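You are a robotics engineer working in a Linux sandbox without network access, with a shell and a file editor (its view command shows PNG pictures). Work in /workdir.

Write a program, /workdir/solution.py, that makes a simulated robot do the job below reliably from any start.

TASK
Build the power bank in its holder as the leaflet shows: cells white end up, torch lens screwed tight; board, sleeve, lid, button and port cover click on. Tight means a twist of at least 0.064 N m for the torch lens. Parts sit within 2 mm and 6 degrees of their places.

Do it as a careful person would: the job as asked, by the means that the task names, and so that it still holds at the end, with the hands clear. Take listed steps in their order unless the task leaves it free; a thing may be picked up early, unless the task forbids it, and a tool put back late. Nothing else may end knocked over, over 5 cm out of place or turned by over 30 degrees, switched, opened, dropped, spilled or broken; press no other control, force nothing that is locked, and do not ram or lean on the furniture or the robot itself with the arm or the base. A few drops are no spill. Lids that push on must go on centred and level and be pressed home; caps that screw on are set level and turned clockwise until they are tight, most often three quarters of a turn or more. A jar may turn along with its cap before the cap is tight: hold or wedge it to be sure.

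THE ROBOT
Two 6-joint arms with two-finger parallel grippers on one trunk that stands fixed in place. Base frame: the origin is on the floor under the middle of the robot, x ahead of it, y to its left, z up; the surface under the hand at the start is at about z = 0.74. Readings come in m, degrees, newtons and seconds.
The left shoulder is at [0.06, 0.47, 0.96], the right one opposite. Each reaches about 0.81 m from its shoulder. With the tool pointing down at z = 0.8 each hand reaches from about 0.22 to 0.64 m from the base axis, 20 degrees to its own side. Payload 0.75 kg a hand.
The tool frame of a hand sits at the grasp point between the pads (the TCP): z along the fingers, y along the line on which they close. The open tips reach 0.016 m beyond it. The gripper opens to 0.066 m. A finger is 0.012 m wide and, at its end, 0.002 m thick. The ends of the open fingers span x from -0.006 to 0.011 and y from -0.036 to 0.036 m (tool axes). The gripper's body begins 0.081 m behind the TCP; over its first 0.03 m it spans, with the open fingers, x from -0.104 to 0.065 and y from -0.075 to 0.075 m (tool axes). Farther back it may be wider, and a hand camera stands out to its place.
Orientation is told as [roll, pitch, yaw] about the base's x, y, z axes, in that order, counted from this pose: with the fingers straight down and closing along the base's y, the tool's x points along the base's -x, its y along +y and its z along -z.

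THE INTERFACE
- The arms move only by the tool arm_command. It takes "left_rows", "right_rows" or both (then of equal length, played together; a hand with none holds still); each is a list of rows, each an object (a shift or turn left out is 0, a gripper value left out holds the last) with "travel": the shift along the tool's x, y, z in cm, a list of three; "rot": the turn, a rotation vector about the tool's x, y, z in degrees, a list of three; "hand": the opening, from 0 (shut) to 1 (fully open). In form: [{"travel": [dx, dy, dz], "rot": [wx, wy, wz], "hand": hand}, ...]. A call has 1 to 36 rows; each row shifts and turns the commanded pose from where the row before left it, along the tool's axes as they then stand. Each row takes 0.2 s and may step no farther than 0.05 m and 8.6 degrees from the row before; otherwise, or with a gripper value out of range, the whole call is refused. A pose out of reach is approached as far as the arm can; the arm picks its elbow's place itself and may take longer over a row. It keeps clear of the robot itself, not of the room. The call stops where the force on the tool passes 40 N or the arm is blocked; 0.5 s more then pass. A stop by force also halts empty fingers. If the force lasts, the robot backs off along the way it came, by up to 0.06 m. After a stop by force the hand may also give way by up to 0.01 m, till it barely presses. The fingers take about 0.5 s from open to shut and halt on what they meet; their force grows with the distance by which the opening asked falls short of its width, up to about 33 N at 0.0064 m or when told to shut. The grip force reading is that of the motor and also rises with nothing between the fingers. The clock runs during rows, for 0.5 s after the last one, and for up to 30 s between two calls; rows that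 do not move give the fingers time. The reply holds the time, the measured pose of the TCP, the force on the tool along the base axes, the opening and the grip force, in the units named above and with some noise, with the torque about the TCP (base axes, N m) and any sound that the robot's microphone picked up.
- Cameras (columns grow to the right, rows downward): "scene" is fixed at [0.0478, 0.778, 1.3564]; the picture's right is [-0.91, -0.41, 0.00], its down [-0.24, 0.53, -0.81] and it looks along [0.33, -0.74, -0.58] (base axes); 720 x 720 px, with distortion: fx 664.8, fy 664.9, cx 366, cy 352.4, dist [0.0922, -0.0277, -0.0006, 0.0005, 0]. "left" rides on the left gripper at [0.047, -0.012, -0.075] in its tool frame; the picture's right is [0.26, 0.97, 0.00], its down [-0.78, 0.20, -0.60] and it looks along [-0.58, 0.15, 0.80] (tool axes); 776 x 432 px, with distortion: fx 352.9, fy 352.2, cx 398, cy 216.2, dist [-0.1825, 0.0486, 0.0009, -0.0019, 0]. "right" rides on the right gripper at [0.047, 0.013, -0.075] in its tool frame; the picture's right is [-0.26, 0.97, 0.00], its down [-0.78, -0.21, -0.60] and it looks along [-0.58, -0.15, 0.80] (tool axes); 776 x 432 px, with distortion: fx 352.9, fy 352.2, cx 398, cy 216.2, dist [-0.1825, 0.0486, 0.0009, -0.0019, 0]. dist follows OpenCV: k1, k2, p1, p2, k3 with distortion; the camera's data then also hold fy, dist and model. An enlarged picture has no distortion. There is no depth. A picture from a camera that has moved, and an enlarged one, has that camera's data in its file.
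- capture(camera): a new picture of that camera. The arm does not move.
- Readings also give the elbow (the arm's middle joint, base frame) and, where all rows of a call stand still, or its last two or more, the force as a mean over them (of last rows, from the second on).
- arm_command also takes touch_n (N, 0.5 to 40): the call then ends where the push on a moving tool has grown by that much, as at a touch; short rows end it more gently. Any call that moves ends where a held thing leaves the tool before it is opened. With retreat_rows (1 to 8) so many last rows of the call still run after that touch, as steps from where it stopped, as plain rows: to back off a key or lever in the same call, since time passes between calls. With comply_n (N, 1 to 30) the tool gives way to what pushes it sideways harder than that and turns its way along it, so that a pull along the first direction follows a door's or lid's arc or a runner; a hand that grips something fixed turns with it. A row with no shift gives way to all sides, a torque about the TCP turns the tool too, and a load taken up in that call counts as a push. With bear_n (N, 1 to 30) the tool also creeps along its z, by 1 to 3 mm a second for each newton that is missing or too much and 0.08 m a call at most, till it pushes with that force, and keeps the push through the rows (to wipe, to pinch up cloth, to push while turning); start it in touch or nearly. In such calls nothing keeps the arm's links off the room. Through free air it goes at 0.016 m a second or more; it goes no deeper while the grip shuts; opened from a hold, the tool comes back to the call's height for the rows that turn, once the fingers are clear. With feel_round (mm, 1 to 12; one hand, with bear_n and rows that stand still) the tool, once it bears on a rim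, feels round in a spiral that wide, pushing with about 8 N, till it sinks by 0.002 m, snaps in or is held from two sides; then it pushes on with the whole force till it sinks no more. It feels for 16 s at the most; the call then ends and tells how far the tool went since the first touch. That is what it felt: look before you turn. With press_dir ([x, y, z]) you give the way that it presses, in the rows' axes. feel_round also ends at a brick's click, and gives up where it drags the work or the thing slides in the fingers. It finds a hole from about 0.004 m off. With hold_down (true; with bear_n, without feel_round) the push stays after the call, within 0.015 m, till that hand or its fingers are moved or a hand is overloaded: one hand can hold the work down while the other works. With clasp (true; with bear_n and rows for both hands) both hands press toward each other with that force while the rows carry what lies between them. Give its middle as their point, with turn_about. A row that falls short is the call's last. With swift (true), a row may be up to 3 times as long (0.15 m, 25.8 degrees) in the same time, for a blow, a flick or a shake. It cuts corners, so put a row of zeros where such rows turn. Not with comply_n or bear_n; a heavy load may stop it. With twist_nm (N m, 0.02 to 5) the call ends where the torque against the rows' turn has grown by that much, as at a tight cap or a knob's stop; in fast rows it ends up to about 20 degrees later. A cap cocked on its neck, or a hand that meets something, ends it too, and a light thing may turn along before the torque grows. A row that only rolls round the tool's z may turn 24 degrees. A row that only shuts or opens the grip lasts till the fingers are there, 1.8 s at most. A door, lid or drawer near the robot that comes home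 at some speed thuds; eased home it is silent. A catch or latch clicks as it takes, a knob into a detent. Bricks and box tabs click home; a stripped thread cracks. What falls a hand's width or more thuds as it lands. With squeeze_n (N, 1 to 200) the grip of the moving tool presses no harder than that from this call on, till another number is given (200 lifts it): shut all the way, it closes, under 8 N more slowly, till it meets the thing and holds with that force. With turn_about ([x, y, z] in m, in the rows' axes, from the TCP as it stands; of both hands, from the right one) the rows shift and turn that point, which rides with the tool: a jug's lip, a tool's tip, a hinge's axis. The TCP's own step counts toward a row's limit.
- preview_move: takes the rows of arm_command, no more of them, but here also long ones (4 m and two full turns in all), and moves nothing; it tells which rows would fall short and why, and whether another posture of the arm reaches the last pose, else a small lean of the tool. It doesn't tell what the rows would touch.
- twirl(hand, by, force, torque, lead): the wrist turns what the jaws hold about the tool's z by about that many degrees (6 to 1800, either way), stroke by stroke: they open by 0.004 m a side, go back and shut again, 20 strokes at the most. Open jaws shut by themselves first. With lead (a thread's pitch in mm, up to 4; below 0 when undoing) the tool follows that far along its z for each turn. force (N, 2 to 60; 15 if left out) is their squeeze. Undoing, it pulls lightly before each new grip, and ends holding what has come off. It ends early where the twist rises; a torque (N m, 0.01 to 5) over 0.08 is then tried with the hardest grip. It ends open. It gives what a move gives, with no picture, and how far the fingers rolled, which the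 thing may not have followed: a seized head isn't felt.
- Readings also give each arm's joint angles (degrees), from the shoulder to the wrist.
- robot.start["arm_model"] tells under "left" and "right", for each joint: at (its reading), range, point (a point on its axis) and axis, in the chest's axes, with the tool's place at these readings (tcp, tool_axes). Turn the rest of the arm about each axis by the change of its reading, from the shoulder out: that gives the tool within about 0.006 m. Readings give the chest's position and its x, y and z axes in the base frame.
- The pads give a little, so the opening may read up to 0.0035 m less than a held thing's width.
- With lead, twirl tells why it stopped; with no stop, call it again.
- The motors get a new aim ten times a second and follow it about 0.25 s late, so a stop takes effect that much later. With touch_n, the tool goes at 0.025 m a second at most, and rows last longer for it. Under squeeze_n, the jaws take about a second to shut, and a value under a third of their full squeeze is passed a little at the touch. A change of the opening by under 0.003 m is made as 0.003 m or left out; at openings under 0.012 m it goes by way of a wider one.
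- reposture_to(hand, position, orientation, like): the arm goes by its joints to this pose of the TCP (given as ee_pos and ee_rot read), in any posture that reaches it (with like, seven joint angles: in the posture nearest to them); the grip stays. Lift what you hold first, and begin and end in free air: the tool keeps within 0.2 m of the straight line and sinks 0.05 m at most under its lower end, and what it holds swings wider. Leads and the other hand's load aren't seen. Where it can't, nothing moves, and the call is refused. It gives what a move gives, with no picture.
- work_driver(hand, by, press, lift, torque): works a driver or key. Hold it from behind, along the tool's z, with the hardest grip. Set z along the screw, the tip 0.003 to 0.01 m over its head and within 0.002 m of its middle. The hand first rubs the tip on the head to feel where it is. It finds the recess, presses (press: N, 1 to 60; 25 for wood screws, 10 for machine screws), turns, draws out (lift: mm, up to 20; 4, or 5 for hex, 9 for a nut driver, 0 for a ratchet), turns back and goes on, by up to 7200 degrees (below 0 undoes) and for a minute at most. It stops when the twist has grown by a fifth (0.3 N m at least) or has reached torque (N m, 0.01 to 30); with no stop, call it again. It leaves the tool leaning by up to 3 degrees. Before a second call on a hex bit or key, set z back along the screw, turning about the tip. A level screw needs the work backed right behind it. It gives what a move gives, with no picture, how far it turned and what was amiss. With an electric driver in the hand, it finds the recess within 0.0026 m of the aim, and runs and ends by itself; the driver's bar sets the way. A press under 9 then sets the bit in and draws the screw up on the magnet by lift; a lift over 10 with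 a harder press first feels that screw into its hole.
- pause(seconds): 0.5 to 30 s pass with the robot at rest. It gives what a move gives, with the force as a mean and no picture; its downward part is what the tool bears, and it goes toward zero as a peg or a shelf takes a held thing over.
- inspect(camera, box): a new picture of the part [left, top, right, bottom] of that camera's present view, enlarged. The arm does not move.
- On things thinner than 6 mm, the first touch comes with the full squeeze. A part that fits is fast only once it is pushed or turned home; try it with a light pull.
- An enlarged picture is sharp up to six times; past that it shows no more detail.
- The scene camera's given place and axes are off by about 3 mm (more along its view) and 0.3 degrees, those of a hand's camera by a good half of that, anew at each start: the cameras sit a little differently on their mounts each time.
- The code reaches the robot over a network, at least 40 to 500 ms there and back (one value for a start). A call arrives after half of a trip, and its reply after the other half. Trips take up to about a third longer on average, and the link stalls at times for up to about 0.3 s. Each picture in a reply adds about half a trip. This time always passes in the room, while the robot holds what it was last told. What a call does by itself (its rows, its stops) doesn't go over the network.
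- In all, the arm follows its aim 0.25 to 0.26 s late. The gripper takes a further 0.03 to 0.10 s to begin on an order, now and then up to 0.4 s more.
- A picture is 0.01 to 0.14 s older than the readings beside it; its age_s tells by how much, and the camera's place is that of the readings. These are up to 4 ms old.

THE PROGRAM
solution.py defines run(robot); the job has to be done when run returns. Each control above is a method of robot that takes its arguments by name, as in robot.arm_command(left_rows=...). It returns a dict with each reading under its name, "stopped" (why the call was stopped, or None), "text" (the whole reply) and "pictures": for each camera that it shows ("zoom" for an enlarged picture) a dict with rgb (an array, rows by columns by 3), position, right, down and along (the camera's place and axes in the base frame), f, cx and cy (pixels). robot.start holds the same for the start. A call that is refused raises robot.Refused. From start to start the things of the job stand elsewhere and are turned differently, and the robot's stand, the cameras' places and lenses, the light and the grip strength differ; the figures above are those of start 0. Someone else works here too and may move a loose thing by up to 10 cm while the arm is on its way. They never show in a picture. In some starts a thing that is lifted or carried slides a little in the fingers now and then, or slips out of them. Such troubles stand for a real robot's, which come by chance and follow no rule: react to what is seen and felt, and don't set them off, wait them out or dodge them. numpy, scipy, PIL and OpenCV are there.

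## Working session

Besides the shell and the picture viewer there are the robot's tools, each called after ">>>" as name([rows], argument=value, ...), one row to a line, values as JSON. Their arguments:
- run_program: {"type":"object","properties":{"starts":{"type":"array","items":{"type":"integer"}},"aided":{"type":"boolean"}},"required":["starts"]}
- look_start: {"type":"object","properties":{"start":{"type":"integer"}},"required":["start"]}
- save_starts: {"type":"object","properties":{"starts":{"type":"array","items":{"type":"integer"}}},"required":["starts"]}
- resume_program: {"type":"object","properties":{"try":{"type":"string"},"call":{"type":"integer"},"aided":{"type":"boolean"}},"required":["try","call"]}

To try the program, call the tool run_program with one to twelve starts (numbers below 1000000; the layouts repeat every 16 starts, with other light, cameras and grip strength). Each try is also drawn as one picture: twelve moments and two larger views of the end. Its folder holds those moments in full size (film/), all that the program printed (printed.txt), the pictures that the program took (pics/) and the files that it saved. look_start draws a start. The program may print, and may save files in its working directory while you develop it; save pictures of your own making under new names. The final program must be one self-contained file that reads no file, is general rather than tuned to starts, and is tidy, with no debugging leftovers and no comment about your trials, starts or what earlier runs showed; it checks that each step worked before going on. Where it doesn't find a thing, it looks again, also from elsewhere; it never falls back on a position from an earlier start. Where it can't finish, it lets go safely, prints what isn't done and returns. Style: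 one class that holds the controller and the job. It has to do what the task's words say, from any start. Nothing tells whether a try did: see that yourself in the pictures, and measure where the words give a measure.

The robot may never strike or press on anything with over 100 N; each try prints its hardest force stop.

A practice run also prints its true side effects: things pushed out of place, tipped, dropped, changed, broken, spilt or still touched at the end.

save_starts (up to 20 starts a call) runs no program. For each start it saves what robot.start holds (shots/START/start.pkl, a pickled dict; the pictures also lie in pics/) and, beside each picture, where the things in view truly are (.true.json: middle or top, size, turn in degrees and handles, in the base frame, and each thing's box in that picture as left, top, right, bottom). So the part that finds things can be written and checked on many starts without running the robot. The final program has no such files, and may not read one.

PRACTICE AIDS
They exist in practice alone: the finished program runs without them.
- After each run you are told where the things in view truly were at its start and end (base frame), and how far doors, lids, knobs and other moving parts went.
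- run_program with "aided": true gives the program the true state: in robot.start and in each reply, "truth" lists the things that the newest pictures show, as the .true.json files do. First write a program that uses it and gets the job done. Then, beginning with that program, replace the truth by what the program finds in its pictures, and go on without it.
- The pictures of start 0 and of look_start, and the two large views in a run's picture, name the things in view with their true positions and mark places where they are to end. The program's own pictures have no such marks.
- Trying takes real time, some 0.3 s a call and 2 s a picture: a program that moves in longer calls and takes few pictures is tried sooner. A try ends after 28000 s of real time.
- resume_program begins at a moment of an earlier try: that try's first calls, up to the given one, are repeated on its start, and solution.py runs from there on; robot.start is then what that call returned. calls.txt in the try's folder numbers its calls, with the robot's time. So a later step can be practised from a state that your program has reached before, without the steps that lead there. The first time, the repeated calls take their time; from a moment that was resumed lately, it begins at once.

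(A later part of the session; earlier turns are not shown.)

```bash
cd /workdir; sed -n 330,640p src/g_job.py
```

```text
        """Presses straight down on a point, harder step by step, till something snaps in or the point slides away."""
        q, start, strain = self.joints(arm), apply(self.tool(arm), point), self.strain(arm, point)
        for level in np.arange(force % 6 + 6, force + 1, 6):
            drive = np.clip(2 * level * strain / looseness(arm.shoulder, q)[1], -1, 1) * (1 - SHOULDER / 2)
            if (self.snapped or self.send(arm, [self.aim_for(arm, q + level * strain, drive)] * 3)
                    or np.linalg.norm((way := apply(self.tool(arm), point) - start)[:2]) > 0.003 or -way[2] > travel):
                break
        self.send(arm, [self.aim_for(arm, self.joints(arm))] * 2)
        for thing in self.things:
            if thing.built:
                self.loosen(thing, spread_of(0.3, 0.3))

    def bring_down(self, carry):
        """Carries the held part over its goal and works it past the rims on the way down."""
        task, first = carry.task, carry
        if task.over:
            guide = self.all_of(task.over)[0]
            offset = pose(None, (self.goal(task) - guide.pose)[2, 3] * UP)
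            first = changed(carry, task=changed(task, base=guide, offset=offset, entry=task.top))
            self.watched.append(guide)
        self.approach(carry.arm, lambda: self.above(first, task.top + 0.015))
        self.confirm(carry.arm, carry.part)
        if task.over:
            self.enter(first, task.top, task.rim + 0.005)
        if task.rim:
            self.enter(carry, task.rim, task.leave if task.seat is None else task.seat[0] + 0.005)

    def place(self, carry):
        """Brings the held part to its goal and lets go of it."""
        arm, part, task = carry.arm, carry.part, carry.task
        if not self.on_seat(part, task):
            self.bring_down(carry)
        if task.seat is not None and task.seat[0] > task.seat[1]:
            self.engage(carry, *task.seat)
        elif task.seat is not None:
            self.centre(carry, task.seat[0])
        elif not task.rim:
            self.hover(carry, task.leave + 0.004)
            self.steer(arm, self.above(carry, task.leave), task.slack, part.in_hand[:3, 3], 20)
        self.release(arm, task, 0.03)
        self.look(arm)
        self.confirm(arm, part)

    def release(self, arm, task, rise):
        """Lets go and rises; the map then has the part at its goal, about as surely as what it stands on."""
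        self.set_fingers(arm, arm.grip.opening - 0.002, squeeze_n=200)
        part = self.detach(arm)
        part.pose = self.goal(task)
        self.forget(part.slot, LET_GO)
        if task.base:
            self.tie(part, task.base, LET_GO)
        self.rise(arm, rise)

    # ------------------------------------------------------------ finishing off

    def touch(self, part, spot):
        """Sets shut fingertips down on a spot of a part; gives the arm, and the point of its tool that touches."""
        solids = self.obstacles(part.pose, part)

        def point(R):
            return TIP_MIDDLE - (TIP_HALF_WIDTH * np.clip(R[2, 0] / 0.1, -1, 1), 0, 0)

        def above(R, height):
            return pose(R, apply(part.pose, spot) + height * UP - R @ point(R))

        options = [(self.stance_cost(arm, above(R, 0.002), 0, solids, 0.02) + (lean / 16) ** 2, arm, R) for arm in self.arms
                   for lean in LEANS for R in [rot_z(yaw * DEG) @ DOWN @ rot_y(lean * DEG) for yaw in range(0, 360, 15)]]
        cost, arm, R = min(options, key=lambda option: option[0])
        if cost == np.inf:
            raise RuntimeError(f"no hand can touch the {part.kind}")
        self.approach(arm, lambda: above(R, 0.025), 0.03)
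        self.slide(arm, above(R, 0.01), 0.006, opening=0)
        self.steer(arm, above(R, 0.005), (1, 1.5, 2, 3), point(R))
        self.tap(arm, above(R, 0), point(R), depth=0.004)
        return arm, point(R)

    def look_again(self, arm, part):
        """Lifts the fingertips off a part and sees where that now stands."""
        self.rise(arm, 0.03)
        self.set_fingers(arm, 0.05)
        self.loosen(part, spread_of((1.5, 1.5, 3), (3, 3, 1.5)))
        self.look(arm)
        self.confirm(arm, part)

    def press(self, part, task):
        """Presses a part home with the shut fingers."""
        arm, point = self.touch(part, task.spot)
        self.push(arm, task.force, point)
        self.look_again(arm, part)

    def drag(self, part, spot, by):
        """Draws a part along under the shut fingers."""
        arm, _ = self.touch(part, spot)
        self.slide(arm, shifted(self.tool(arm), by - 0.005 * UP), 0.002)
        self.look_again(arm, part)

    def coax(self, part, task):
        """Draws a plate off the rim on which it has caught, by the spot that is farthest from its place."""
        goal = likest(part.kind, self.goal(task), np.eye(4), part.pose)
        spots = grid_points((0, -32, 32), (0, -9, 9), KINDS[part.kind].size[2])
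        misses = apply(goal, spots) - apply(part.pose, spots)
        worst = np.argmax(np.linalg.norm(misses, axis=1) - 0.03 * np.linalg.norm(spots, axis=1))
        downhill = part.pose[:3, 2] * (1, 1, 0)
        self.drag(part, spots[worst], misses[worst] * (1.5, 1.5, 0) + 0.006 * downhill / max(np.linalg.norm(downhill), 0.05))

    def best_stroke(self, part):
        """The arm, the grip and the pose to begin at, for the longest stroke that turns a round part."""
        solids = self.obstacles(part.pose, part)
        strokes = []
        for arm in self.arms:
            for grip, holds in zip(grips_of(part.kind), holds_of(part.kind)):
                tools = flat_pose(*part.pose[:3, 3]) @ holds[::-1]
                costs = np.array([self.stance_cost(arm, T, grip.opening, solids, 0.008) for T in tools])
                for first, T in enumerate(tools):
                    worst = np.maximum.accumulate(np.roll(costs, -first)[:9])
                    strokes.append((min(worst[1:] + grip.cost - np.arange(8) * 1.5), arm, grip, T))
        return min(strokes, key=lambda stroke: stroke[0])[1:]

    def stroke(self, arm, task):
        """Turns the held part clockwise as far as the arm can; gives the angle, and whether the twist ended it."""
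        part, start, axis = arm.held, self.tool(arm), self.goal(task)[:3, 3]
        solids = self.obstacles(part.pose, part)
        centred = likest(part.kind, flat_pose(*axis[:2], part.pose[2, 3]), inverse(part.in_hand), start)
        path = []
        for angle in np.arange(1, 25) * -5 * DEG:
            T = pose(None, axis) @ flat_pose(0, 0, 0, angle) @ pose(None, -axis) @ centred
            if path and self.stance_cost(arm, shifted(T, 0.003 * UP), arm.grip.opening, solids, 0.005) == np.inf:
                break
            path.append(shifted(T, -0.002 * UP))
        stopped = self.follow(arm, path, twist_nm=TWIST)
        return -difference(self.tool(arm), start)[5], stopped

    def screw(self, part, task):
        """Turns a part on its neck, stroke by stroke, till the twist stops two strokes in a row; tells whether it did."""
        arm, grip, start = self.best_stroke(part)
        hold = inverse(flat_pose(*part.pose[:3, 3])) @ start

        def above(height):
            goal = self.goal(task)[:3, 3]
            return flat_pose(*goal[:2], goal[2] + np.clip(part.pose[2, 3] - goal[2], 0, task.seat[1]) + height) @ hold

        self.approach(arm, lambda: above(0.02), grip.opening)
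        turned, stops = 0.0, 0
        for _ in range(40):
            self.grasp(arm, part, grip, above(0), squeeze_n=SCREW_SQUEEZE * max(1, turned / (900 * DEG)))
            angle, stopped = self.stroke(arm, task)
            self.release(arm, task, 0.02)
            turned, stops = turned + angle, stops + 1 if stopped else 0
            if stops >= 2 and angle < 30 * DEG:
                return True
            self.follow(arm, self.way(arm, self.tool(arm), above(0.02)), grip.opening)
            self.look(arm)
            if turned > 1600 * DEG or not self.within(part, task, ON_SEAT):
                break
        return False

    def secure(self, part, task):
        """Finishes off a part if it stands at its place; tells whether it is now as it should be."""
        if part.kind == "lens":
            return self.within(part, task, ON_SEAT) and self.screw(part, task)
        if task.force:
            for _ in range(2):
                if not self.snapped and task.spot is not None and self.on_seat(part, task):
                    self.press(part, task)
            return self.snapped and self.within(part, task, NEAR)
        for _ in range(6):
            if part.kind == "blue" and self.within(part, task, NEAR) and not self.within(part, task, HOME):
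                self.coax(part, task)
        return self.within(part, task, CELL_HOME if part.kind == "cell" else HOME)

    # ------------------------------------------------------------ the job

    def free_hands(self):
        """Puts what a hand still holds on the table, and lifts both hands clear."""
        for arm in self.arms:
            try:
                if part := arm.held:
                    self.rise(arm, max(TABLE + 0.115 - part.pose[2, 3], 0.01), 0.006)
                    starts = [[(0.0 if other is arm and grip is arm.grip else np.inf, None) for grip in grips_of(part.kind)] for other in self.arms]
                    if carry := self.relay(part, starts):
                        self.place(carry)
            except RuntimeError as trouble:
                print(f"While putting it aside: {trouble}.")
            if arm.held:
                self.slide(arm, shifted(self.tool(arm), self.settled(arm.held)[:3, 3] - arm.held.pose[:3, 3]), 0.006, opening=0)
                self.set_fingers(arm, arm.grip.opening, squeeze_n=200)
                self.detach(arm)
            if self.tool(arm)[2, 3] < TABLE + 0.15:
                self.rise(arm, 0.035)

    def settled(self, part):
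        """Where a part would come to rest if it sank straight down."""
        points, solids, drop = apply(part.pose, hull_points(part.kind)), self.solids([part]), 0.0
        while points[:, 2].min() - drop > TABLE + MM and clearance(points - drop * UP, solids) > -0.5 * MM:
            drop += MM
        return shifted(part.pose, -drop * UP)

    def loose_parts(self, kind, task):
        """The parts of a kind that are still to be fitted, the nearest first and those that have fallen beside the holder last."""
        while all(thing.built for thing in self.all_of(kind)):
            self.search(kind)
        goal = self.goal(task)[:3, 3]

        def order(thing):
            distance = np.linalg.norm((middle_of(kind, thing.pose) - goal)[:2])
            return fallen(thing) and distance > 0.07, distance

        return sorted((thing for thing in self.all_of(kind) if not thing.built), key=order)

    def guesses(self, part, task):
        """Where a part that has got out of hand may have come to rest."""
        goal = self.goal(task)
        if part.kind != task.kind or np.linalg.norm((part.pose - goal)[:2, 3]) > 0.03:
            return [self.settled(part)]
        return [shifted(goal, 0.002 * UP), self.settled(part), shifted(goal, task.entry * UP)]

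    def install(self, kind, base, at):
        """Takes one step after another, by where the map has the part, till that is in its place; gives the part."""
        task = changed(RECIPES[kind], kind=kind, base=self.all_of(base)[0], offset=pose(None, np.array(at) * MM))
        self.snapped, self.failures, troubles = False, [], 0
        for _ in range(24):
            parts = self.loose_parts(kind, task)
            part, carry = parts[0], None
            try:
                self.watched = [part, task.base]
                if self.secure(part, task):
                    part.built = True
                    return part
                carry = (kind == "deep" and self.early_fetch()) or next(filter(None, (self.plan(each, task) for each in parts)), None)
                if not carry:
                    raise RuntimeError(f"no hand can bring the {kind} to its place")
                part = carry.part
                self.watched = [part, task.base]
                if carry.task.base and (kind, carry.arm.name) not in self.rehearsed:
                    self.rehearse(carry)
                    self.rehearsed.add((kind, carry.arm.name))
                else:
                    self.pick(carry)
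                    self.snapped = False
                    self.place(carry)
            except (RuntimeError, self.robot.Refused) as trouble:
                print(f"Trying again: {trouble}.")
                self.failures += [carry] if carry else []
                self.free_hands()
                if (troubles := troubles + 1) > 7:
                    break
                self.remove(part)
                self.search(part.kind, self.guesses(part, task))
        raise LookupError(f"the {kind} couldn't be fitted")

    def absent_cells(self):
        """Looks at the cells in their frame from all round; drops from the map and gives those that aren't there."""
        cells = self.watched = self.all_of("cell")
        for cell in cells:
            self.loosen(cell, spread_of(1, 1))
        views = self.look_round(middle_of("deep", self.all_of("deep")[0].pose) + 0.04 * UP)
        for view in views:
            self.place_view(view)
        absent = [cell for cell in cells if all(self.examine(view, cell).share < 0.5 for view in views)]
        for cell in absent:
            self.remove(cell)
        return absent

    def take_stock(self):
        """Maps the bench, with the holder's length along the robot's -y and the tray as a thing that has some play in it."""
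        self.survey(SIGNS)
        if self.missing("holder"):
            self.search("holder")
        holder = self.all_of("holder")[0]
        holder.pose, holder.shape = holder.pose @ flat_pose(0, 0, 0, np.pi * (holder.pose[1, 0] > 0)), BARE_HOLDER
        tray = self.add_thing("tray", holder.pose, 0)
        tray.built = True
        self.tie(tray, holder, spread_of((0.5, 0.5, 0.05), (0.05, 0.05, 0.3)))

    def build(self):
        steps, checks = list(STEPS), 0
        try:
            self.take_stock()
            while steps:
                self.install(*steps[0]).step = steps[0]
                self.cover_up(steps.pop(0)[0])
                if steps and steps[0][0] == "shallow":
                    steps[:0] = [cell.step for cell in self.absent_cells()]
                    if (checks := checks + 1) > 4:
                        raise LookupError("the cells don't stay in their frame")
            print("The power bank is built.")
        except (LookupError, RuntimeError, self.robot.Refused) as trouble:
            print(f"Giving up: {trouble}. Not fitted: {', '.join(step[0] for step in steps)}.")
            self.free_hands()
        for arm in self.arms:
            self.park(arm)

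    def cover_up(self, kind):
        """Drops from the map what the part that has just been fitted hides or makes hard to tell."""
        if kind == "sleeve":
            self.things = [thing for thing in self.things if not thing.built or thing.kind == "sleeve"]
        for below in self.all_of({"deep": "tray", "lid": "sleeve"}.get(kind)):
            below.shape = [piece for piece in below.shape if piece.kind == "solid"]


def run(robot):
    Builder(robot).build()
```

```bash
cd /workdir; cat src/d_parts.py; cat dev/harness.py
```

```text
# ---------------------------------------------------------------- the parts

LEANS = tuple(range(-48, 49, 8))


def grip_site(width, tip, low, top, slides=(0,), at=(0, 0), turn=0.0, cost=0.0, room=9, precise=True, leeway=2, leans=LEANS):
    """Where a part can be held, in mm and degrees.

    tip is the fingertips' height, low the lowest that a leaning tip may come, top that of the faces held, slides are shifts
    along them, room is how much wider the fingers open, leeway is how far off they may be in height, and a site that isn't
    precise serves only to fetch the part.
    """
    return Record(width=width * MM, tip=tip * MM, low=low * MM, top=top * MM, slides=np.array(slides) * MM, at=np.array(at) * MM,
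                  turn=turn * DEG, cost=cost, room=room * MM, precise=precise, leeway=leeway, leans=np.array(leans) * DEG)


ROUND = 24
LONG = (0, -15, 15, -30, 30, -42, 42)
END_ON = range(16, 41, 8)
KINDS = {
    "holder": Record(size=(160, 91, 17.5), turns=2, sites=[]),
    "tray": Record(size=(114, 51, 17.5), turns=2, sites=[]),
    "rack": Record(size=(184, 76, 17), turns=2, sites=[]),
    "blue": Record(size=(106, 43, 2), turns=2, sites=[grip_site(43, -0.8, -4, 1.3, LONG + (-47, 47), leeway=0.8)]),
    "deep": Record(size=(107, 44, 24), turns=2, sites=[grip_site(44, 14, 10, 24, LONG + (-47, 47))]),
    "cell": Record(size=(18, 18, 65), turns=ROUND, sites=[
        grip_site(18, 55, 46, 65, leans=[lean for lean in range(-64, 65, 8) if lean not in END_ON]),
        grip_site(18, 55, 46, 65, cost=8, leans=END_ON), grip_site(18, 55, 46, 65, cost=1, precise=False, leans=END_ON),
        grip_site(18, 36, 0, 65, cost=-8, precise=False, leans=(-120, -105, -90, -75, 75, 90, 105, 120))]),
    "shallow": Record(size=(107, 44, 11), turns=2, sites=[grip_site(44, 4, 1.5, 11, LONG)]),
    "red": Record(size=(100, 38, 10), turns=2, sites=[
        grip_site(11.5, 4.5, 3, 10, (0, -5, 5), leeway=1), grip_site(23.5, 4.5, 3, 10, turn=90, cost=0.5, leeway=1)]),
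    "board": Record(size=(96, 38, 14), turns=1, sites=[
        grip_site(38, 2.5, 1.2, 5.7, LONG, leeway=1), grip_site(20, 8, 6.8, 14, at=(35, 0), turn=90, cost=5, room=7, precise=False, leeway=1),
        *[grip_site(14, 7, 6.3, 10, at=(-38, 0), turn=turn, cost=7, precise=False, leeway=1) for turn in (30, 60, 90, 120, 150)]]),
    "sleeve": Record(size=(114, 51, 82), turns=2, sites=[
        grip_site(51.3, 70, 61, 82, LONG), grip_site(1.6, 70, 61, 82, (0, -10, 10), (56.2, 0), 90, 6, 14, False)]),
    "lid": Record(size=(114, 51, 22), turns=1, sites=[grip_site(51.3, 9, 6, 16, LONG)]),
    "lens": Record(size=(27, 27, 12), turns=ROUND, sites=[grip_site(27, 5, 3.5, 12, leeway=1.2)]),
    "button": Record(size=(13, 13, 9), turns=ROUND, sites=[grip_site(12.8, 5, 4.2, 9, room=7, leeway=0.8)]),
    "cover": Record(size=(28, 20, 8), turns=2, sites=[grip_site(20.2, 5.2, 4.5, 8.3, leeway=0.8), grip_site(28, 5.2, 4.5, 8.3, turn=90, cost=0.3, leeway=0.8)]),
}
WOBBLE = {"blue": 3, "cell": 1.5}
FINGER_FACE = np.array([(x * (TIP_HALF_WIDTH + 0.29 * back), 0, -back) for x in np.linspace(-1, 1, 21) for back in np.arange(0, 0.0085, 0.0005)])


@cache
def grips_of(kind):
    """The ways to hold a part: the tool's pose in the part's axes, the point between the pads that bears it, its width and a cost."""
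    grips = []
    for site in KINDS[kind].sites:
        for side in (0, np.pi) if KINDS[kind].turns == 1 or site.at.any() else (0,):
            for lean in site.leans:
                R = rot_z(site.turn + side) @ DOWN @ rot_y(lean)
                height = max(site.tip, site.low + TIP_HALF_WIDTH * abs(np.sin(lean)))
                face = FINGER_FACE @ R.T + height * UP
                touching = face[face[:, 2] < site.top].mean(0)
                for slide in site.slides:
                    middle = np.r_[site.at + slide * rot_z(site.turn)[:2, 0], touching[2]]
                    tool = pose(R, middle - touching + height * UP - R @ TIP_MIDDLE)
                    grips.append(Record(pose=tool, pad=apply(inverse(tool), middle), width=site.width, opening=site.width + site.room,
                                        lean=lean, precise=site.precise, leeway=site.leeway,
                                        cost=site.cost + (abs(lean - 5 * DEG) / (24 * DEG)) ** 2 + (slide / 0.025) ** 2))
    return grips


@cache
def holds_of(kind, roll=0.0):
    """The tool's poses for each grip, by the part's symmetries; roll tilts the line on which the fingers close."""
    holds = []
    for grip in grips_of(kind):
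        middle, R = apply(grip.pose, grip.pad), rotation(roll * np.cross(UP, grip.pose[:3, 1]))
        rolled = pose(R, middle - R @ middle - grip.width * abs(roll) / 4 * UP) @ grip.pose
        holds.append([turn @ rolled for turn in symmetries(kind)])
    return np.array(holds)


def symmetries(kind):
    return [flat_pose(0, 0, 0, 2 * np.pi * k / KINDS[kind].turns) for k in range(KINDS[kind].turns)]


def likest(kind, where, hold, like):
    """The pose of a hold on a part, in the symmetric way that is most like a given pose."""
    best = min((where @ turn @ hold for turn in symmetries(kind)), key=lambda T: np.linalg.norm(difference(T, like)[3:]))
    if KINDS[kind].turns == ROUND:
        best = where @ flat_pose(0, 0, 0, difference(like, best)[3:] @ where[:3, 2]) @ inverse(where) @ best
    return best


def middle_of(kind, where):
    return apply(where, (0, 0, KINDS[kind].size[2] * MM / 2))


def fallen(thing):
    return tilt_of(thing.pose) > 10 * DEG


def hull_points(kind):
    length, width, height = KINDS[kind].size
    if KINDS[kind].turns == ROUND:
        ring = circles(width, count=8)[0]
    else:
        ring = oblong(length, width, -0.8, step=13)[0]
    return np.vstack([raised(ring, z) for z in np.linspace(0, height, 2 + int(height // 25))]) * MM


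TRUNK = (np.array([(1.0, 0, 0), UP]), np.array([0.176, 0.86]))


def fixtures_round(holder):
    """The leaflet that leans behind the holder and the wall behind that, as solids."""
    facing = flat_pose(*holder[:3, 3], wrap(yaw_of(holder) + np.pi / 2, np.pi))
    leaflet = Record(kind="solid", normals=np.array([rot_y(30 * DEG) @ (-1, 0, 0), (0, 1, 0), (0, -1, 0), UP]),
                     offsets=np.array([-0.114 * np.cos(30 * DEG), 0.218, 0.218, 0.27]))
    wall = Record(kind="solid", normals=np.array([[-1.0, 0, 0]]), offsets=np.array([-0.31]))
    return placed_solids(Record(shape=[leaflet, wall], pose=facing))


def recipe(slack, rim=None, seat=None, leave=0.0, force=0, spot=None, cants=(0,), over=None):
    """How a part is set in its place, by heights above that place in mm.

    slack is how well it has to be lined up (mm level, mm up, degrees of tilt and of turn), rim is where it has to find
    an opening, seat holds the heights at which it stands beside and in a close fit, and leave is where it is let go.
    force snaps it home, if need be pressing on spot, cants are the tilts toward the robot at which it still goes in,
    and over holds a part that it has to pass first, with the height of that.
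    """
    entry = max(rim or 0, *(seat or (0,)), leave) * MM
    return Record(slack=slack, rim=rim and rim * MM, seat=seat and np.array(seat) * MM, leave=leave * MM, entry=entry,
                  top=over[1] * MM if over else entry, over=over and over[0], force=force, spot=spot and np.array(spot) * MM,
                  cants=cants, cant=0.0)


RECIPES = {
    "table": recipe((3, 2, 1.5, 4), seat=(0, 0)),
    "blue": recipe((0.4, 1.5, 0.8, 0.3), leave=13, cants=(0, 4, 8)),
    "deep": recipe((0.35, 1, 0.6, 0.25), rim=7, cants=(0, 4, 7)),
    "cell": recipe((0.5, 1.2, 1, 10), rim=23.5, leave=12),
    "shallow": recipe((0.45, 1, 0.6, 0.3), rim=7.5, leave=-2),
    "red": recipe((0.5, 1, 0.8, 0.5), seat=(1, 1)),
    "board": recipe((0.5, 1, 0.8, 0.6), seat=(4.1, 0.8), force=32, spot=(4, 0, 11)),
    "sleeve": recipe((0.6, 1.2, 0.6, 0.5), rim=22, seat=(5.7, 1.5), force=32, over=("shallow", 65.5)),
    "lid": recipe((0.6, 1, 0.6, 0.5), seat=(4.2, 1.2), force=32, spot=(5, 0, 16)),
    "lens": recipe((0.6, 1, 1, 10), seat=(6.8, 3.8)),
    "cover": recipe((0.5, 1, 1, 1.2), seat=(5.2, 1.5), leave=2.5, force=26, spot=(0, 0, 8.3)),
    "button": recipe((0.5, 1, 1, 10), seat=(4, 1.2), leave=2, force=26, spot=(0, 0, 9)),
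}

# The leaflet's steps: each part, what it is set on, and where on that (mm).
STEPS = ([("blue", "tray", (0, 0, 9)), ("deep", "tray", (0, 0, 10.2))]
         + [("cell", "deep", (x, y, 0.5)) for x, y in sorted(HOLES, key=lambda p: (-p[1], -p[0]))]
         + [("shallow", "deep", (0, 0, 57.2)), ("red", "shallow", (0, 0, 9)), ("board", "red", (0, 0, 5.7)),
            ("sleeve", "deep", (0, 0, 1.8)), ("lid", "sleeve", (0, 0, 76)),
            ("lens", "lid", (-38, 0, 16)), ("cover", "lid", (35, 0, 10.8)), ("button", "lid", (-12, 0, 12))])
LATE_PARTS = [kind for kind, _, _ in STEPS[12:]]

import pickle,time,os,json,traceback
np.set_printoptions(suppress=True,precision=2,linewidth=200)
U6=np.r_[[1000]*3,[1/DEG]*3]
LOG=[None]
def say(*a):
    if LOG[0] is None: LOG[0]=open('log.txt','w')
    LOG[0].write(' '.join(map(str,a))+'\n'); LOG[0].flush()
_print=print
def print(*a):
    say('PRINT',*a); _print(*a)
    if 'Giving' in a[0] and ('index' in a[0] or "'" not in a[0][:0] and not any(w in a[0] for w in('nowhere','fitted. Not'))): say(traceback.format_exc())
def fmt(v): return '['+' '.join('%.1f'%x for x in v)+']'
def fp(T):
    if tilt_of(T)>0.4: return fmt(T[:3,3]*1000)+' axis '+str(T[:3,2])
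    return fmt(np.r_[T[:3,3]*1000,rotation_vector(T[:3,:3]@rot_z(-yaw_of(T)))[:2]/DEG,yaw_of(T)/DEG])
CAP=[1e9]
class Proxy:
    def __init__(s,robot,n=0): s.r=robot; s.start=robot.start; s.n=n; s.Refused=robot.Refused; s.tape=open('tape.pkl','wb'); s.keep('start',{},robot.start)
    def keep(s,name,kw,r):
        r=dict(r); r['pictures']={k:{a:b for a,b in p.items() if a!='rgb'} for k,p in r.get('pictures',{}).items()}
        pickle.dump((s.n,name,kw,r),s.tape); s.tape.flush()
    def __getattr__(s,name):
        def call(**kw):
            try: r=getattr(s.r,name)(**kw)
            except s.Refused as e: say('   ! refused',name,e); raise
            s.n+=1; s.keep(name,kw,r)
            if r.get('t',0)>CAP[0]: raise TimeoutError('cap')
            extra=[l[:110] for l in r.get('text','').split('\n') if l and not l.startswith(('left_','right_','chest','t:','left joints','right joints','stops so far'))]
            if extra and name not in('capture','inspect'): say('   !',s.n,extra)
            return r
        return call
def cpu(): return time.process_time()
class Traced(Builder):
    def t(s): return '%d %.0fs'%(s.robot.n,s.reply['t'])
    def look(s,arm,*a,**k):
        v=super().look(arm,*a,**k)
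        if s.things: say(s.t(),'look',arm.name[0],' '.join('%s%s:%d/%.2f/%.0f'%(t.kind,'' if t.seen.good else '?',t.seen.count,t.seen.share,t.seen.surprise) for t in s.things if t.seen and (t is arm.held or any(t is w for w in s.watched) or t.seen.count>25 and (not t.seen.good or t.seen.surprise>15))),'hand'+fmt(difference(inverse(arm.held.in_hand),arm.held.in_hand0)*U6) if arm.held else '')
        s.snap(arm,v); return v
    def snap(s,arm,v):
        with open('views.pkl','ab') as f: pickle.dump((s.robot.n,arm.name,v.pose,s.reply[arm.name+'_width'],nudged(arm.mount,arm.error[MOUNT]),[(t.kind,t.pose,t.seen and t.seen.good,t is arm.held) for t in s.things]),f)
    def attach(s,arm,part,*a):
        super().attach(arm,part,*a); part.in_hand0=inverse(part.in_hand); say(s.t(),'attach',part.kind,'width %.1f'%(s.reply[arm.name+'_width']*1000),s.reply[arm.name+'_gripper_force'])
    def steer(s,arm,goal,slack,point=TIP_MIDDLE,*a,**k):
        s.watch=(goal,point); s.misses=[]
        try: r=super().steer(arm,goal,slack,point,*a,**k)
        finally: s.watch=None
        say(s.t(),'steer',len(s.misses),' '.join(s.misses[-2:])); return r
    def correct(s,arm,miss,point):
        if s.watch: s.misses.append(fmt(miss*U6))
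        super().correct(arm,miss,point)
    watch=None; carry=None; pushing=None
    def send(s,arm,*a,**k):
        r=super().send(arm,*a,**k); s.trace(arm); return r
    def trace(s,arm):
        if s.pushing is not None: say('    p',s.robot.n,fmt((apply(s.tool(arm),s.pushing[0])-s.pushing[1])*1000),'F',fmt(s.reply[arm.name+'_ft_force']))
        elif s.watch is None and s.carry is not None and arm.held is s.carry.part:
            D=inverse(s.canted(s.carry.task))@arm.held.pose
            if D[2,3]<s.carry.task.top+0.002 and np.hypot(*D[:2,3])<0.01: say('    f',s.robot.n,fp(D),'F',fmt(s.reply[arm.name+'_ft_force']))
    def push(s,arm,force,point,*a):
        s.pushing=(point,apply(s.tool(arm),point)); say('   push',force)
        try: super().push(arm,force,point,*a)
        finally: s.pushing=None
    def plan(s,part,task):
        c0=cpu(); c=s.carry=super().plan(part,task)
        if not c: say(s.t(),'PLAN',part.kind,fp(part.pose),'NONE cpu %.1f'%(cpu()-c0)); s.checkpoint('none%d'%s.robot.n); return c
        say(s.t(),'PLAN',c.part.kind,fp(c.part.pose),c.arm.name,'direct%s'%('/%.0f'%(c.task.cant/DEG) if c.task.cant else '') if c.task.base else 'relay '+fp(c.task.offset),'cost %.1f lean %.0f at'%(c.cost,c.grip.lean/DEG),fmt(apply(c.grip.pose,c.grip.pad)*1000),'cpu %.1f'%(cpu()-c0)); return c
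    def early_fetch(s):
        c=super().early_fetch()
        if c: say(s.t(),'EARLY PLAN',c.part.kind,fp(c.part.pose),c.arm.name,fp(c.task.offset),'cost %.1f lean %.0f'%(c.cost,c.grip.lean/DEG))
        return c
    def place(s,carry):
        s.carry=carry; part=carry.part; super().place(carry); say(s.t(),'REL',part.kind,fp(inverse(s.goal(carry.task))@part.pose),s.snapped*'snapped')
    def secure(s,part,task):
        n=s.robot.n; r=super().secure(part,task)
        if s.robot.n>n or r and task.force: say(s.t(),'SEC',part.kind,r,fp(inverse(s.goal(task))@part.pose))
        return r
    def drag(s,part,spot,by):
        say(s.t(),'DRAG',part.kind,fp(part.pose),fmt(spot*1000),fmt(by*1000)); super().drag(part,spot,by); say(s.t(),'  now',fp(part.pose))
    def stroke(s,arm,task):
        r=super().stroke(arm,task); say(s.t(),'stroke %.0f'%(r[0]/DEG),r[1],s.reply[arm.name+'_torque']); return r
    def survey(s,*a,**k):
        r=super().survey(*a,**k); say(s.t(),'SURVEY',' '.join('%s%s'%(t.kind,(t.pose[:2,3]*1000).round().astype(int)) for t in s.things),'MISSING',[k for k in SIGNS if s.missing(k)]); return r
    def search_round(s,kind,near):
        s.checkpoint('round%d'%s.robot.n); say(s.t(),'ROUND',kind,fp(near[0])); c0=cpu(); r=super().search_round(kind,near); say(s.t(),'FOUND' if r else 'NOT FOUND',fp(s.things[-1].pose) if r else '','cpu %.0f'%(cpu()-c0)); return r
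    def discover_fallen(s,views,near):
        r=super().discover_fallen(views,near)
        if r:
            c=s.things[-1]; say('  ends',[[None if (w:=whiteness(v,e,s.solids([c]))) is None else round(float(w),2) for v in views] for e in (c.pose,c.pose@UPENDED)])
        return r
    def install(s,kind,*a):
        s.checkpoint(kind); return super().install(kind,*a)
    def absent_cells(s):
        r=super().absent_cells(); say(s.t(),'AUDIT absent',len(r)); return r
    def checkpoint(s,name):
        d={k:v for k,v in s.__dict__.items() if k not in('robot','reply')}
        pickle.dump((s.robot.n,d,{k:v for k,v in s.reply.items() if k!='pictures'}),open('ck_%s.pkl'%name,'wb'))
    def report(s):
        for a in s.arms: say(a.name,'err',fmt(a.error[JOINTS]/DEG),fmt(a.error[BASE]*U6),fmt(a.error[DRIFT]*U6),fmt(a.error[MOUNT]*U6))
def run(robot):
    s=Traced(Proxy(robot))
    try: s.build()
    except Exception: say(traceback.format_exc()); _print('FAILED at',s.t())
    s.checkpoint('end'); s.report(); say(s.t(),'END cpu %.0f'%cpu())
```

```bash
cd /workdir; cat src/c_vision.py; cat dev/offline.py dev/h1.py dev/core.py | head -120
```

```text
# ---------------------------------------------------------------- fitting shapes to pictures

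EDGE_NOISE, EDGE_BLOAT = 0.7, 0.25
WIDE_SEARCH = 0.008


def make_view(picture, screens):
    """A picture with the solids (camera axes) that block its sight."""
    rgb = np.ascontiguousarray(picture["rgb"], np.uint8)
    return Record(rgb=rgb, f=np.array([picture["f"], picture.get("fy", picture["f"])]),
                  centre=np.array([picture["cx"], picture["cy"]]), dist=np.array(picture.get("dist", np.zeros(5)), float),
                  size=np.array(rgb.shape[1::-1]), pose=None, screens=screens, tones=None)


def to_pixels(view, local):
    """Pixels of points in the camera's axes; those outside the lens's field land far outside the picture."""
    xy = local[..., :2] / np.maximum(local[..., 2:], 1e-4)
    x, y = xy[..., 0], xy[..., 1]
    k1, k2, p1, p2, k3 = view.dist
    r = np.minimum(x * x + y * y, 3.0)
    gain = 1 + r * (k1 + r * (k2 + r * k3))
    bent = np.stack([x * gain + 2 * p1 * x * y + p2 * (r + 2 * x * x), y * gain + p1 * (r + 2 * y * y) + 2 * p2 * x * y], -1)
    return np.clip(bent * view.f + view.centre, -9999, 9999)


def to_rays(view, pixels):
    """The directions of pixels in the camera's axes."""
    rays = np.concatenate([(pixels - view.centre) / view.f, np.ones(pixels.shape[:-1] + (1,))], -1)
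    for _ in range(12):
        rays[..., :2] += (pixels - to_pixels(view, rays)) / view.f
    return unit(rays)


def project(view, points):
    return to_pixels(view, apply(inverse(view.pose), points))


def in_picture(view, pixels, border=2):
    return ((pixels >= border) & (pixels <= view.size - 1 - border)).all(-1)


def sample(image, pixels):
    flat = pixels.reshape(-1, 2).astype(np.float32)
    columns = 512
    grid = np.zeros((-(-len(flat) // columns) * columns or columns, 2), np.float32)
    grid[:len(flat)] = flat
    out = cv2.remap(image, grid.reshape(-1, columns, 2), None, cv2.INTER_LINEAR, borderMode=cv2.BORDER_REPLICATE)
    return out.reshape(len(grid), -1)[:len(flat)].reshape(pixels.shape[:-1] + image.shape[2:])


def placed_solids(body, grow=0.0):
    R, p = body.pose[:3, :3], body.pose[:3, 3]
    return [(s.normals @ R.T, s.offsets + grow + s.normals @ R.T @ p) for s in body.shape if s.kind == "solid"]


def clearance(points, solids):
    """About how far the nearest point stays from the solids; below 0 where one is inside."""
    return min([(points @ normals.T - offsets).max(1).min() for normals, offsets in solids], default=1.0)


def blocked(points, eye, solids):
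    """Whether the line from each point to the eye passes through one of the convex solids."""
    hidden = np.zeros(len(points), bool)
    for normals, offsets in solids:
        start, end = points @ normals.T - offsets, normals @ eye - offsets
        near = ~((start > 0) & (end > 0)).any(1) & ~hidden
        if near.any():
            start = start[near]
            with np.errstate(divide="ignore", invalid="ignore"):
                t = start / (start - end)
            hidden[near] = np.where(start > 0, t, 0).max(1) < np.where(end > 0, t, 1).min(1)
    return hidden


def out_of_sight(view, points, solids):
    return blocked(points, view.pose[:3, 3], solids) | blocked(apply(inverse(view.pose), points), np.zeros(3), view.screens)


def outline(view, body, others=()):
    """The points of a body's edges that the other solids leave in view, with their pixels, outward directions and tints."""
    eye = apply(inverse(body.pose), view.pose[:3, 3])
    found = []
    for number, piece in enumerate(body.shape):
        if piece.kind == "edge":
            sight = unit(eye - piece.point)
            facing, other = (sight * piece.face).sum(1) > 0.04, (sight * piece.other).sum(1) > 0
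            for crease, tint in enumerate(piece.tints):
                rows = np.flatnonzero(facing & (other == bool(crease)))
                if tint is not None and len(rows):
                    found.append((piece.point[rows], piece.out[rows], np.cross(piece.face[rows], piece.out[rows]), tint, number, rows))
        elif piece.kind == "flank":
            toward = raised((eye - piece.axis)[:, :2], 0)
            cosine = np.minimum(piece.radius / np.linalg.norm(toward, axis=1, keepdims=True), 1)
            for sign in (1, -1):
                out = unit(toward) * cosine + sign * np.cross(UP, unit(toward)) * np.sqrt(1 - cosine ** 2)
                rows = np.flatnonzero((cosine[:, 0] < 0.8) & ((out * np.sign(piece.axis))[:, :2] > -0.05).all(1))
                if len(rows):
                    found.append(((piece.axis + piece.radius * out)[rows], out[rows], np.tile(UP, (len(rows), 1)), piece.tints[0], number, rows))
    if not found:
        return None
    local, out, along = (np.vstack([f[k] for f in found]) for k in range(3))
    tint = np.vstack([np.tile(f[3], (len(f[0]), 1)) for f in found]).astype(np.float32)
    piece = np.concatenate([np.full(len(f[0]), f[4]) for f in found])
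    row = np.concatenate([f[5] for f in found])
    points = apply(body.pose, local)
    pixels = project(view, points)
    keep = ~blocked(points, view.pose[:3, 3], placed_solids(body, -0.2 * MM))
    whole = keep.sum()
    keep &= in_picture(view, pixels, 4)
    keep[keep] = ~out_of_sight(view, points[keep], others)
    if not keep.any():
        return None
    local, out, along, pixels = local[keep], out[keep], along[keep], pixels[keep]
    tangent = unit(project(view, apply(body.pose, local + 1e-5 * along)) - pixels)
    normal = np.c_[-tangent[:, 1], tangent[:, 0]]
    normal *= np.sign((normal * (project(view, apply(body.pose, local + 1e-5 * out)) - pixels)).sum(1))[:, None]
    return Record(local=local, pixels=pixels, normal=normal, tint=tint[keep], piece=piece[keep], row=row[keep], out=out, whole=whole)


def find_edges(view, edges, reach):
    """How far along its normal each edge truly lies, in pixels, and how sure that is (0 to 1)."""
    steps = np.arange(-np.ceil(reach) - 2, np.ceil(reach) + 2.1, 0.5)
    tangent = np.c_[-edges.normal[:, 1], edges.normal[:, 0]]
    line = edges.pixels[:, None] + steps[:, None] * edges.normal[:, None]
    profile = sum(sample(view.rgb, line + k * tangent[:, None]).astype(np.float32) for k in (-1, 0, 1)) / 3
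    level = (np.log(profile + 12) * edges.tint[:, None]).sum(-1)
    drop = level[:, :-4] - level[:, 4:]
    drop = np.where((edges.tint == EITHER).all(1, keepdims=True), np.abs(drop), drop)
    peak = (drop[:, 1:-1] >= drop[:, :-2]) & (drop[:, 1:-1] > drop[:, 2:])
    merit = np.where(peak, np.sqrt(np.clip(drop[:, 1:-1], 0, 0.6)), 0) * np.exp(-0.5 * (steps[3:-3] / (0.7 * reach)) ** 2)
    rows = np.arange(len(profile))
    best = merit.argmax(1) + 1
    change = profile[:, :-4] - profile[:, 4:]
    slope = (change * change[rows, best][:, None]).sum(-1)
    around = np.clip(best[:, None] + np.arange(-1, 2), 1, slope.shape[1] - 2)
    top = around[rows, slope[rows[:, None], around].argmax(1)]
    a, b, c = (slope[rows, top + k] for k in (-1, 0, 1))
    offset = steps[top + 2] + 0.5 * np.clip(0.5 * (c - a) / np.maximum(2 * b - a - c, 1e-6), -1, 1)
    return offset, np.clip((drop[rows, best] - 0.03) / 0.07, 0, 1) * (merit.max(1) > 0)


def edge_motion(view, points, normal):
    """How each edge moves along its normal, in pixels, as its point shifts along the outer axes."""
    pixels = project(view, points)
    return np.stack([((project(view, points + 1e-6 * e) - pixels) * normal).sum(1) * 1e6 for e in np.eye(3)], 1)


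def fit(view, body, others, expected, spread, reaches=(5, 3, 2)):
    """Moves a body from where it stands till its edges lie on those in the picture.

    Gives its pose and covariance, how many edge points are in sight and the share of them that was found.
    """
    body = Record(shape=body.shape, pose=body.pose)
    firmness = np.linalg.inv(spread)
    for reach in reaches:
        edges = outline(view, body, others)
        if edges is None:
            return Record(pose=expected, twist=np.zeros(6), surprise=0.0, spread=spread, count=0, whole=1, share=0.0)
        offset, sure = find_edges(view, edges, reach)
        goal = (edges.pixels * edges.normal).sum(1) + offset
        groups = (edges.piece[:, None] == np.unique(edges.piece)).astype(float)
        bloat = np.zeros(groups.shape[1])
        for scale in (0.6 * reach, 0.4 * reach, 0.3 * reach):
            points = apply(body.pose, edges.local)
            miss = goal - (project(view, points) * edges.normal).sum(1)
            motion = edge_motion(view, points, edges.normal)
            J = np.c_[motion, np.cross(points - body.pose[:3, 3], motion)]
            for _ in range(2):
                left = miss - groups @ bloat
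                weight = sure / (1 + (left / scale) ** 2) ** 2 / EDGE_NOISE ** 2
                hold = weight @ groups + 1 / EDGE_BLOAT ** 2
                bloat = (weight * miss) @ groups / hold
            shared = (J * weight[:, None]).T @ groups
            H = (J * weight[:, None]).T @ J - (shared / hold) @ shared.T + firmness
            pull = J.T @ (weight * miss) - shared @ bloat + firmness @ difference(expected, body.pose)
            body.pose = nudged(body.pose, np.linalg.solve(H, pull))
    twist = difference(body.pose, expected)
    return Record(pose=body.pose, twist=twist, surprise=twist @ firmness @ twist, spread=np.linalg.inv(H), count=len(left),
                  whole=edges.whole, share=((sure > 0.3) & (np.abs(left) < 1.0)).mean())


def shift_scores(view, edges, radius):
    """How well the edges lie on the picture's for each shift of up to radius pixels."""
    pixels = np.round(edges.pixels).astype(int)
    low, high = np.maximum(pixels.min(0) - radius - 5, 0), pixels.max(0) + radius + 6
    logs = np.log(view.rgb[low[1]:high[1], low[0]:high[0]] + np.float32(12))
    score = np.zeros((2 * radius + 1, 2 * radius + 1), np.float32)
    for tint in np.unique(edges.tint, axis=0):
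        level = cv2.GaussianBlur(cv2.transform(logs, tint[None]), (0, 0), 0.8)
        dx, dy = cv2.Sobel(level, cv2.CV_32F, 1, 0) / 8, cv2.Sobel(level, cv2.CV_32F, 0, 1) / 8
        soft = np.sqrt(dx ** 2 + dy ** 2 + 0.04 ** 2)
        slope = cv2.copyMakeBorder(cv2.GaussianBlur(cv2.merge([dx / soft, dy / soft]), (0, 0), 1.5), *[radius] * 4, cv2.BORDER_CONSTANT, value=0)
        rows = (edges.tint == tint).all(1)
        for (u, v), normal in zip(pixels[rows] - low, edges.normal[rows].astype(np.float32)):
            rise = slope[v:v + 2 * radius + 1, u:u + 2 * radius + 1] @ normal
            score += np.abs(rise) if tuple(tint) == EITHER else -rise
    return score / (len(pixels) + 5)


def rough_fits(view, body, others, spread):
    """The few poses, within the given spread, at which the body's edges lie about on those in the picture."""
    variances, axes = np.linalg.eigh(spread[3:, 3:])
    turn, along = np.sqrt(variances[2]), spread[:, 3:] @ axes[:, 2]
    steps = int(2.2 * turn / (4 * DEG))
    rest = spread - np.outer(along, along) / (turn ** 2 + (2 * DEG) ** 2)
    peaks = []
    for angle in np.arange(-steps, steps + 1) * 4 * DEG:
        guess = Record(shape=body.shape, pose=nudged(body.pose, along / turn ** 2 * angle))
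        edges = outline(view, guess, others)
        if edges is None:
            continue
        middle = apply(guess.pose, edges.local.mean(0))
        J = edge_motion(view, np.array([middle, middle]), np.eye(2)) @ lever(guess.pose[:3, 3], middle)[:3]
        scatter = J @ rest @ J.T + np.eye(2)
        radius = int(min(3.5 * np.sqrt(np.linalg.eigvalsh(scatter)[1]), 90))
        if radius < 6 and not steps:
            break
        shifts = np.stack(np.meshgrid(*[np.arange(-radius, radius + 1.0)] * 2), -1)
        surprise = (shifts @ np.linalg.inv(scatter) * shifts).sum(-1) + (angle / turn) ** 2
        score = shift_scores(view, edges, radius) * np.exp(-0.02 * surprise)
        for _ in range(3 if np.trace(spread[:3, :3]) > WIDE_SEARCH ** 2 else 1):
            shift = shifts.reshape(-1, 2)[score.argmax()]
            peaks.append((score.max(), nudged(guess.pose, rest @ J.T @ np.linalg.solve(scatter, shift))))
            score[np.linalg.norm(shifts - shift, axis=-1) < 8] = -1
    poses = []
    for score, T in sorted(peaks, key=lambda peak: -peak[0]):
        if score > 0.65 * max(peak[0] for peak in peaks) and all(np.linalg.norm((T - P)[:3, 3]) > WIDE_SEARCH for P in poses):
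            poses.append(T)
    return poses[:3] or [body.pose]


# ---------------------------------------------------------------- the gripper

TIP = 0.016
TIP_MIDDLE = np.array([0.0025, 0.0, TIP])
TIP_HALF_WIDTH = 0.0055
FULL_OPENING = 0.066


def finger_solids(opening, grow=1.5 * MM):
    """Each finger as two convex solids in the tool's axes."""
    solids = []
    for sign in (1, -1):
        for planes in (
                [((0, 0, 1), (0, 0, TIP)), ((0, 0, -1), (0, 0, -0.081)),
                 ((0, -1, -0.07), (0, 1.0 * MM, TIP)), ((0, 1, 0.45), (0, 1.2 * MM, TIP)), ((0, 1, 0), (0, 0.026, 0)),
                 ((1, 0, 0.30), (0.008, 0, TIP)), ((-1, 0, 0.30), (-0.003, 0, TIP))],
                [((0, 0, 1), (0, 0, -0.038)), ((0, 0, -1), (0, 0, -0.081)), ((0, -1, 0), (0, 0.009, 0)),
                 ((0, 1, 0), (0, 0.026, 0)), ((1, 0, 0), (0.032, 0, 0)), ((1, 0, 0.9), (0.024, 0, -0.038)),
                 ((-1, 0, 0), (-0.030, 0, 0))]):
            normals = unit([n for n, _ in planes]) * (1, sign, 1)
            points = (np.array([p for _, p in planes]) + (0, opening / 2, 0)) * (1, sign, 1)
            solids.append((normals, (normals * points).sum(1) + grow))
    return solids


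def finger_screens(opening, mount):
    return [(n @ mount[:3, :3], d - n @ mount[:3, 3]) for n, d in finger_solids(opening)]


def finger_points(opening):
    points = []
    for back in (0, 0.004, 0.009, 0.015, 0.023, 0.032, 0.043, 0.055, 0.07, 0.085):
        half, thick = min(TIP_HALF_WIDTH + 0.29 * back + 0.008 * (back > 0.06), 0.031), min(0.002 + 0.42 * back, 0.026)
        points += [(TIP_MIDDLE[0] + x * half, side * (opening / 2 + y), TIP - back)
                   for x in (-1, 0, 1) for y in (0, thick) for side in (1, -1)]
    return np.array(points)


def grid_points(xs, ys, zs):
    return np.stack(np.meshgrid(xs, ys, zs), -1).reshape(-1, 3) * MM


BODY_POINTS = np.vstack([
    grid_points((-25, 0, 25), np.linspace(-76, 76, 11), (-81, -112)),
    grid_points((36, 52, 68), (-30, -15, 0, 15, 30), (-70, -88, -106)),
    grid_points((-50, -68, -86, -104), (-24, -8, 8, 24), (-102,)),
    grid_points((-115,), (-24, -8, 8, 24), (-125, -150, -175)),
    grid_points((-45, 45), (-40, 0, 40), (-130, -165, -200, -240))])
import sys; sys.path.insert(0,'/workdir/dev')
from core import *
NAMES={'blue contact plate':'blue','deep cell frame':'deep','round cell':'cell','shallow cell frame':'shallow','red contact plate':'red','charger board':'board','power bank sleeve':'sleeve','power bank lid':'lid'}
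def truth(start):
    T=[]
    for f in glob.glob('/workdir/shots/%d/pics/*.true.json'%(start%16)):
        d=json.load(open(f)); d=d['things'] if isinstance(d,dict) and 'things' in d else d
        for t in d:
            if t['name'] in NAMES and not any(np.linalg.norm(np.array(t['centre'])-u['centre'])<0.003 for u in T): T.append(t)
    return [(NAMES[t['name']],flat_pose(*t['centre'][:2],t['foot_top_z'][0],t['yaw']*DEG)) for t in T]
class Tape:
    """plays back the pictures of a run"""
    Refused=ValueError
    def __init__(s,d):
        s.d=d; s.tape=loadall(d+'/tape.pkl'); s.start=s.tape[0][3]; s.V=views_of(d); s.n=0
    def seek(s,b,n):
        s.n=n; b.reply=[t[3] for t in s.tape if t[0]<n and t[1]!='capture'][-1]
        return [a for a in b.arms if a.name==s.V[n][1]][0]
    def capture(s,camera): return dict(pictures={camera:load_pic(s.V[s.n][0])})
import sys; sys.path.insert(0,'/workdir/dev')
from offline import *
def restore(d,name):
    n,state,reply=pickle.load(open(d+'/ck_%s.pkl'%name,'rb'))
    t=Tape(d); b=Builder.__new__(Builder); b.__dict__.update(state); b.robot=t; b.reply=reply
    for th in b.things: th.shape=SHAPES[th.kind]
    b.snapped=False
    return n,t,b
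if __name__=='__main__':
  ims=[]
  for s in sys.argv[1:]:
    d='runs/028_start'+s; n,t,b=restore(d,'blue'); h=b.all_of('holder')[0]
    for k in [k for k in t.V if k>n][:2]:
        arm=t.seek(b,k); v=b.look(arm); print(s,k,h.seen and (h.seen.count,round(h.seen.share,2),round(h.seen.surprise),fmt(h.seen.twist*U6)))
    e=outline(v,h,b.solids([h])); c=e.pixels.mean(0).astype(int); x0=int(np.clip(c[0]-130,0,776-260)); y0=int(np.clip(c[1]-108,0,432-216))
    ims.append(overlay(v,[h],3,(x0,y0,x0+260,y0+216),s))
  save(mont(ims,2))
import glob,os,sys,json,pickle
for _f in ['src/a_geom.py','src/b_shapes.py','src/c_vision.py','src/d_parts.py']+sorted(glob.glob('/workdir/src/e_*.py')):
    _p=os.path.join('/workdir',_f); exec(compile(open(_p).read(),_p,'exec'))
open('/tmp/main_all.py','w').write(open('/workdir/src/f_main.py').read()+open('/workdir/src/g_job.py').read())
exec(compile(open('/tmp/main_all.py').read(),'/tmp/main_all.py','exec'))
sys.path.insert(0,'/workdir/dev')
from mont import mont
np.set_printoptions(suppress=True,precision=2,linewidth=200)
U6=np.r_[[1000]*3,[1/DEG]*3]
def fmt(v): return '['+' '.join('%.1f'%x for x in v)+']'
def fp(T): return fmt(np.r_[T[:3,3]*1000,rotation_vector(T[:3,:3]@rot_z(-yaw_of(T)))[:2]/DEG,yaw_of(T)/DEG])
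def loadall(path):
    out=[]
    with open(path,'rb') as f:
        while True:
            try: out.append(pickle.load(f))
            except EOFError: return out
def rundir(r):
    c=sorted(glob.glob('/workdir/runs/%03d_*'%int(r))) if str(r).isdigit() else [r]
    return c[0]
def load_pic(png):
    p=json.load(open(png[:-4]+'.json')); p['rgb']=cv2.imread(png)[:,:,::-1].copy(); return p
def views_of(r):
    """call number -> (view, things)"""
    d=rundir(r); tape=loadall(d+'/tape.pkl'); shots=[t for t in tape if t[1] in('capture','inspect')]
    pngs=[p for p in sorted(glob.glob(d+'/pics/*.png'),key=lambda p:int(os.path.basename(p).split('_')[0])) if not os.path.basename(p).startswith('000')]
    pngs=pngs[len(pngs)-len(shots):] if len(pngs)>=len(shots) else pngs
    file={t[0]:p for t,p in zip(shots,pngs)}
    out={}
    for n,name,P,w,mount,things in loadall(d+'/views.pkl'):
        if n in file: out[n]=(file[n],name,P,w,mount,things)
    return out
def open_view(rec):
    f,name,P,w,mount,things=rec
    v=make_view(load_pic(f),finger_screens(w,mount)); v.pose=P; v.name=name; v.width=w; v.mount=mount
    return v,[Record(kind=k,pose=T,shape=SHAPES[k],good=g,held=h) for k,T,g,h in things]
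def overlay(v,things,scale=2,crop=None,label=''):
    im=np.clip(v.rgb,0,255).astype(np.uint8)[:,:,::-1]
    x0,y0,x1,y1=crop or (0,0,*v.size)
    im=cv2.resize(im[y0:y1,x0:x1],None,fx=scale,fy=scale,interpolation=cv2.INTER_CUBIC)
    for t in things:
        e=outline(v,t,[s for o in things if o is not t for s in placed_solids(o)])
        if e is None: continue
        col=(0,255,255) if getattr(t,'good',True) else (255,0,255)
        for p in ((e.pixels-(x0,y0)+0.5)*scale-0.5): cv2.circle(im,(int(round(p[0])),int(round(p[1]))),0 if scale<1.5 else 1,col,-1)
    cv2.putText(im,label,(4,16),0,0.55,(0,255,0),1)
    return im
def save(im,path='/workdir/dev/v/a.png'):
    if os.path.exists(path): os.remove(path)
    cv2.imwrite(path,im)
```

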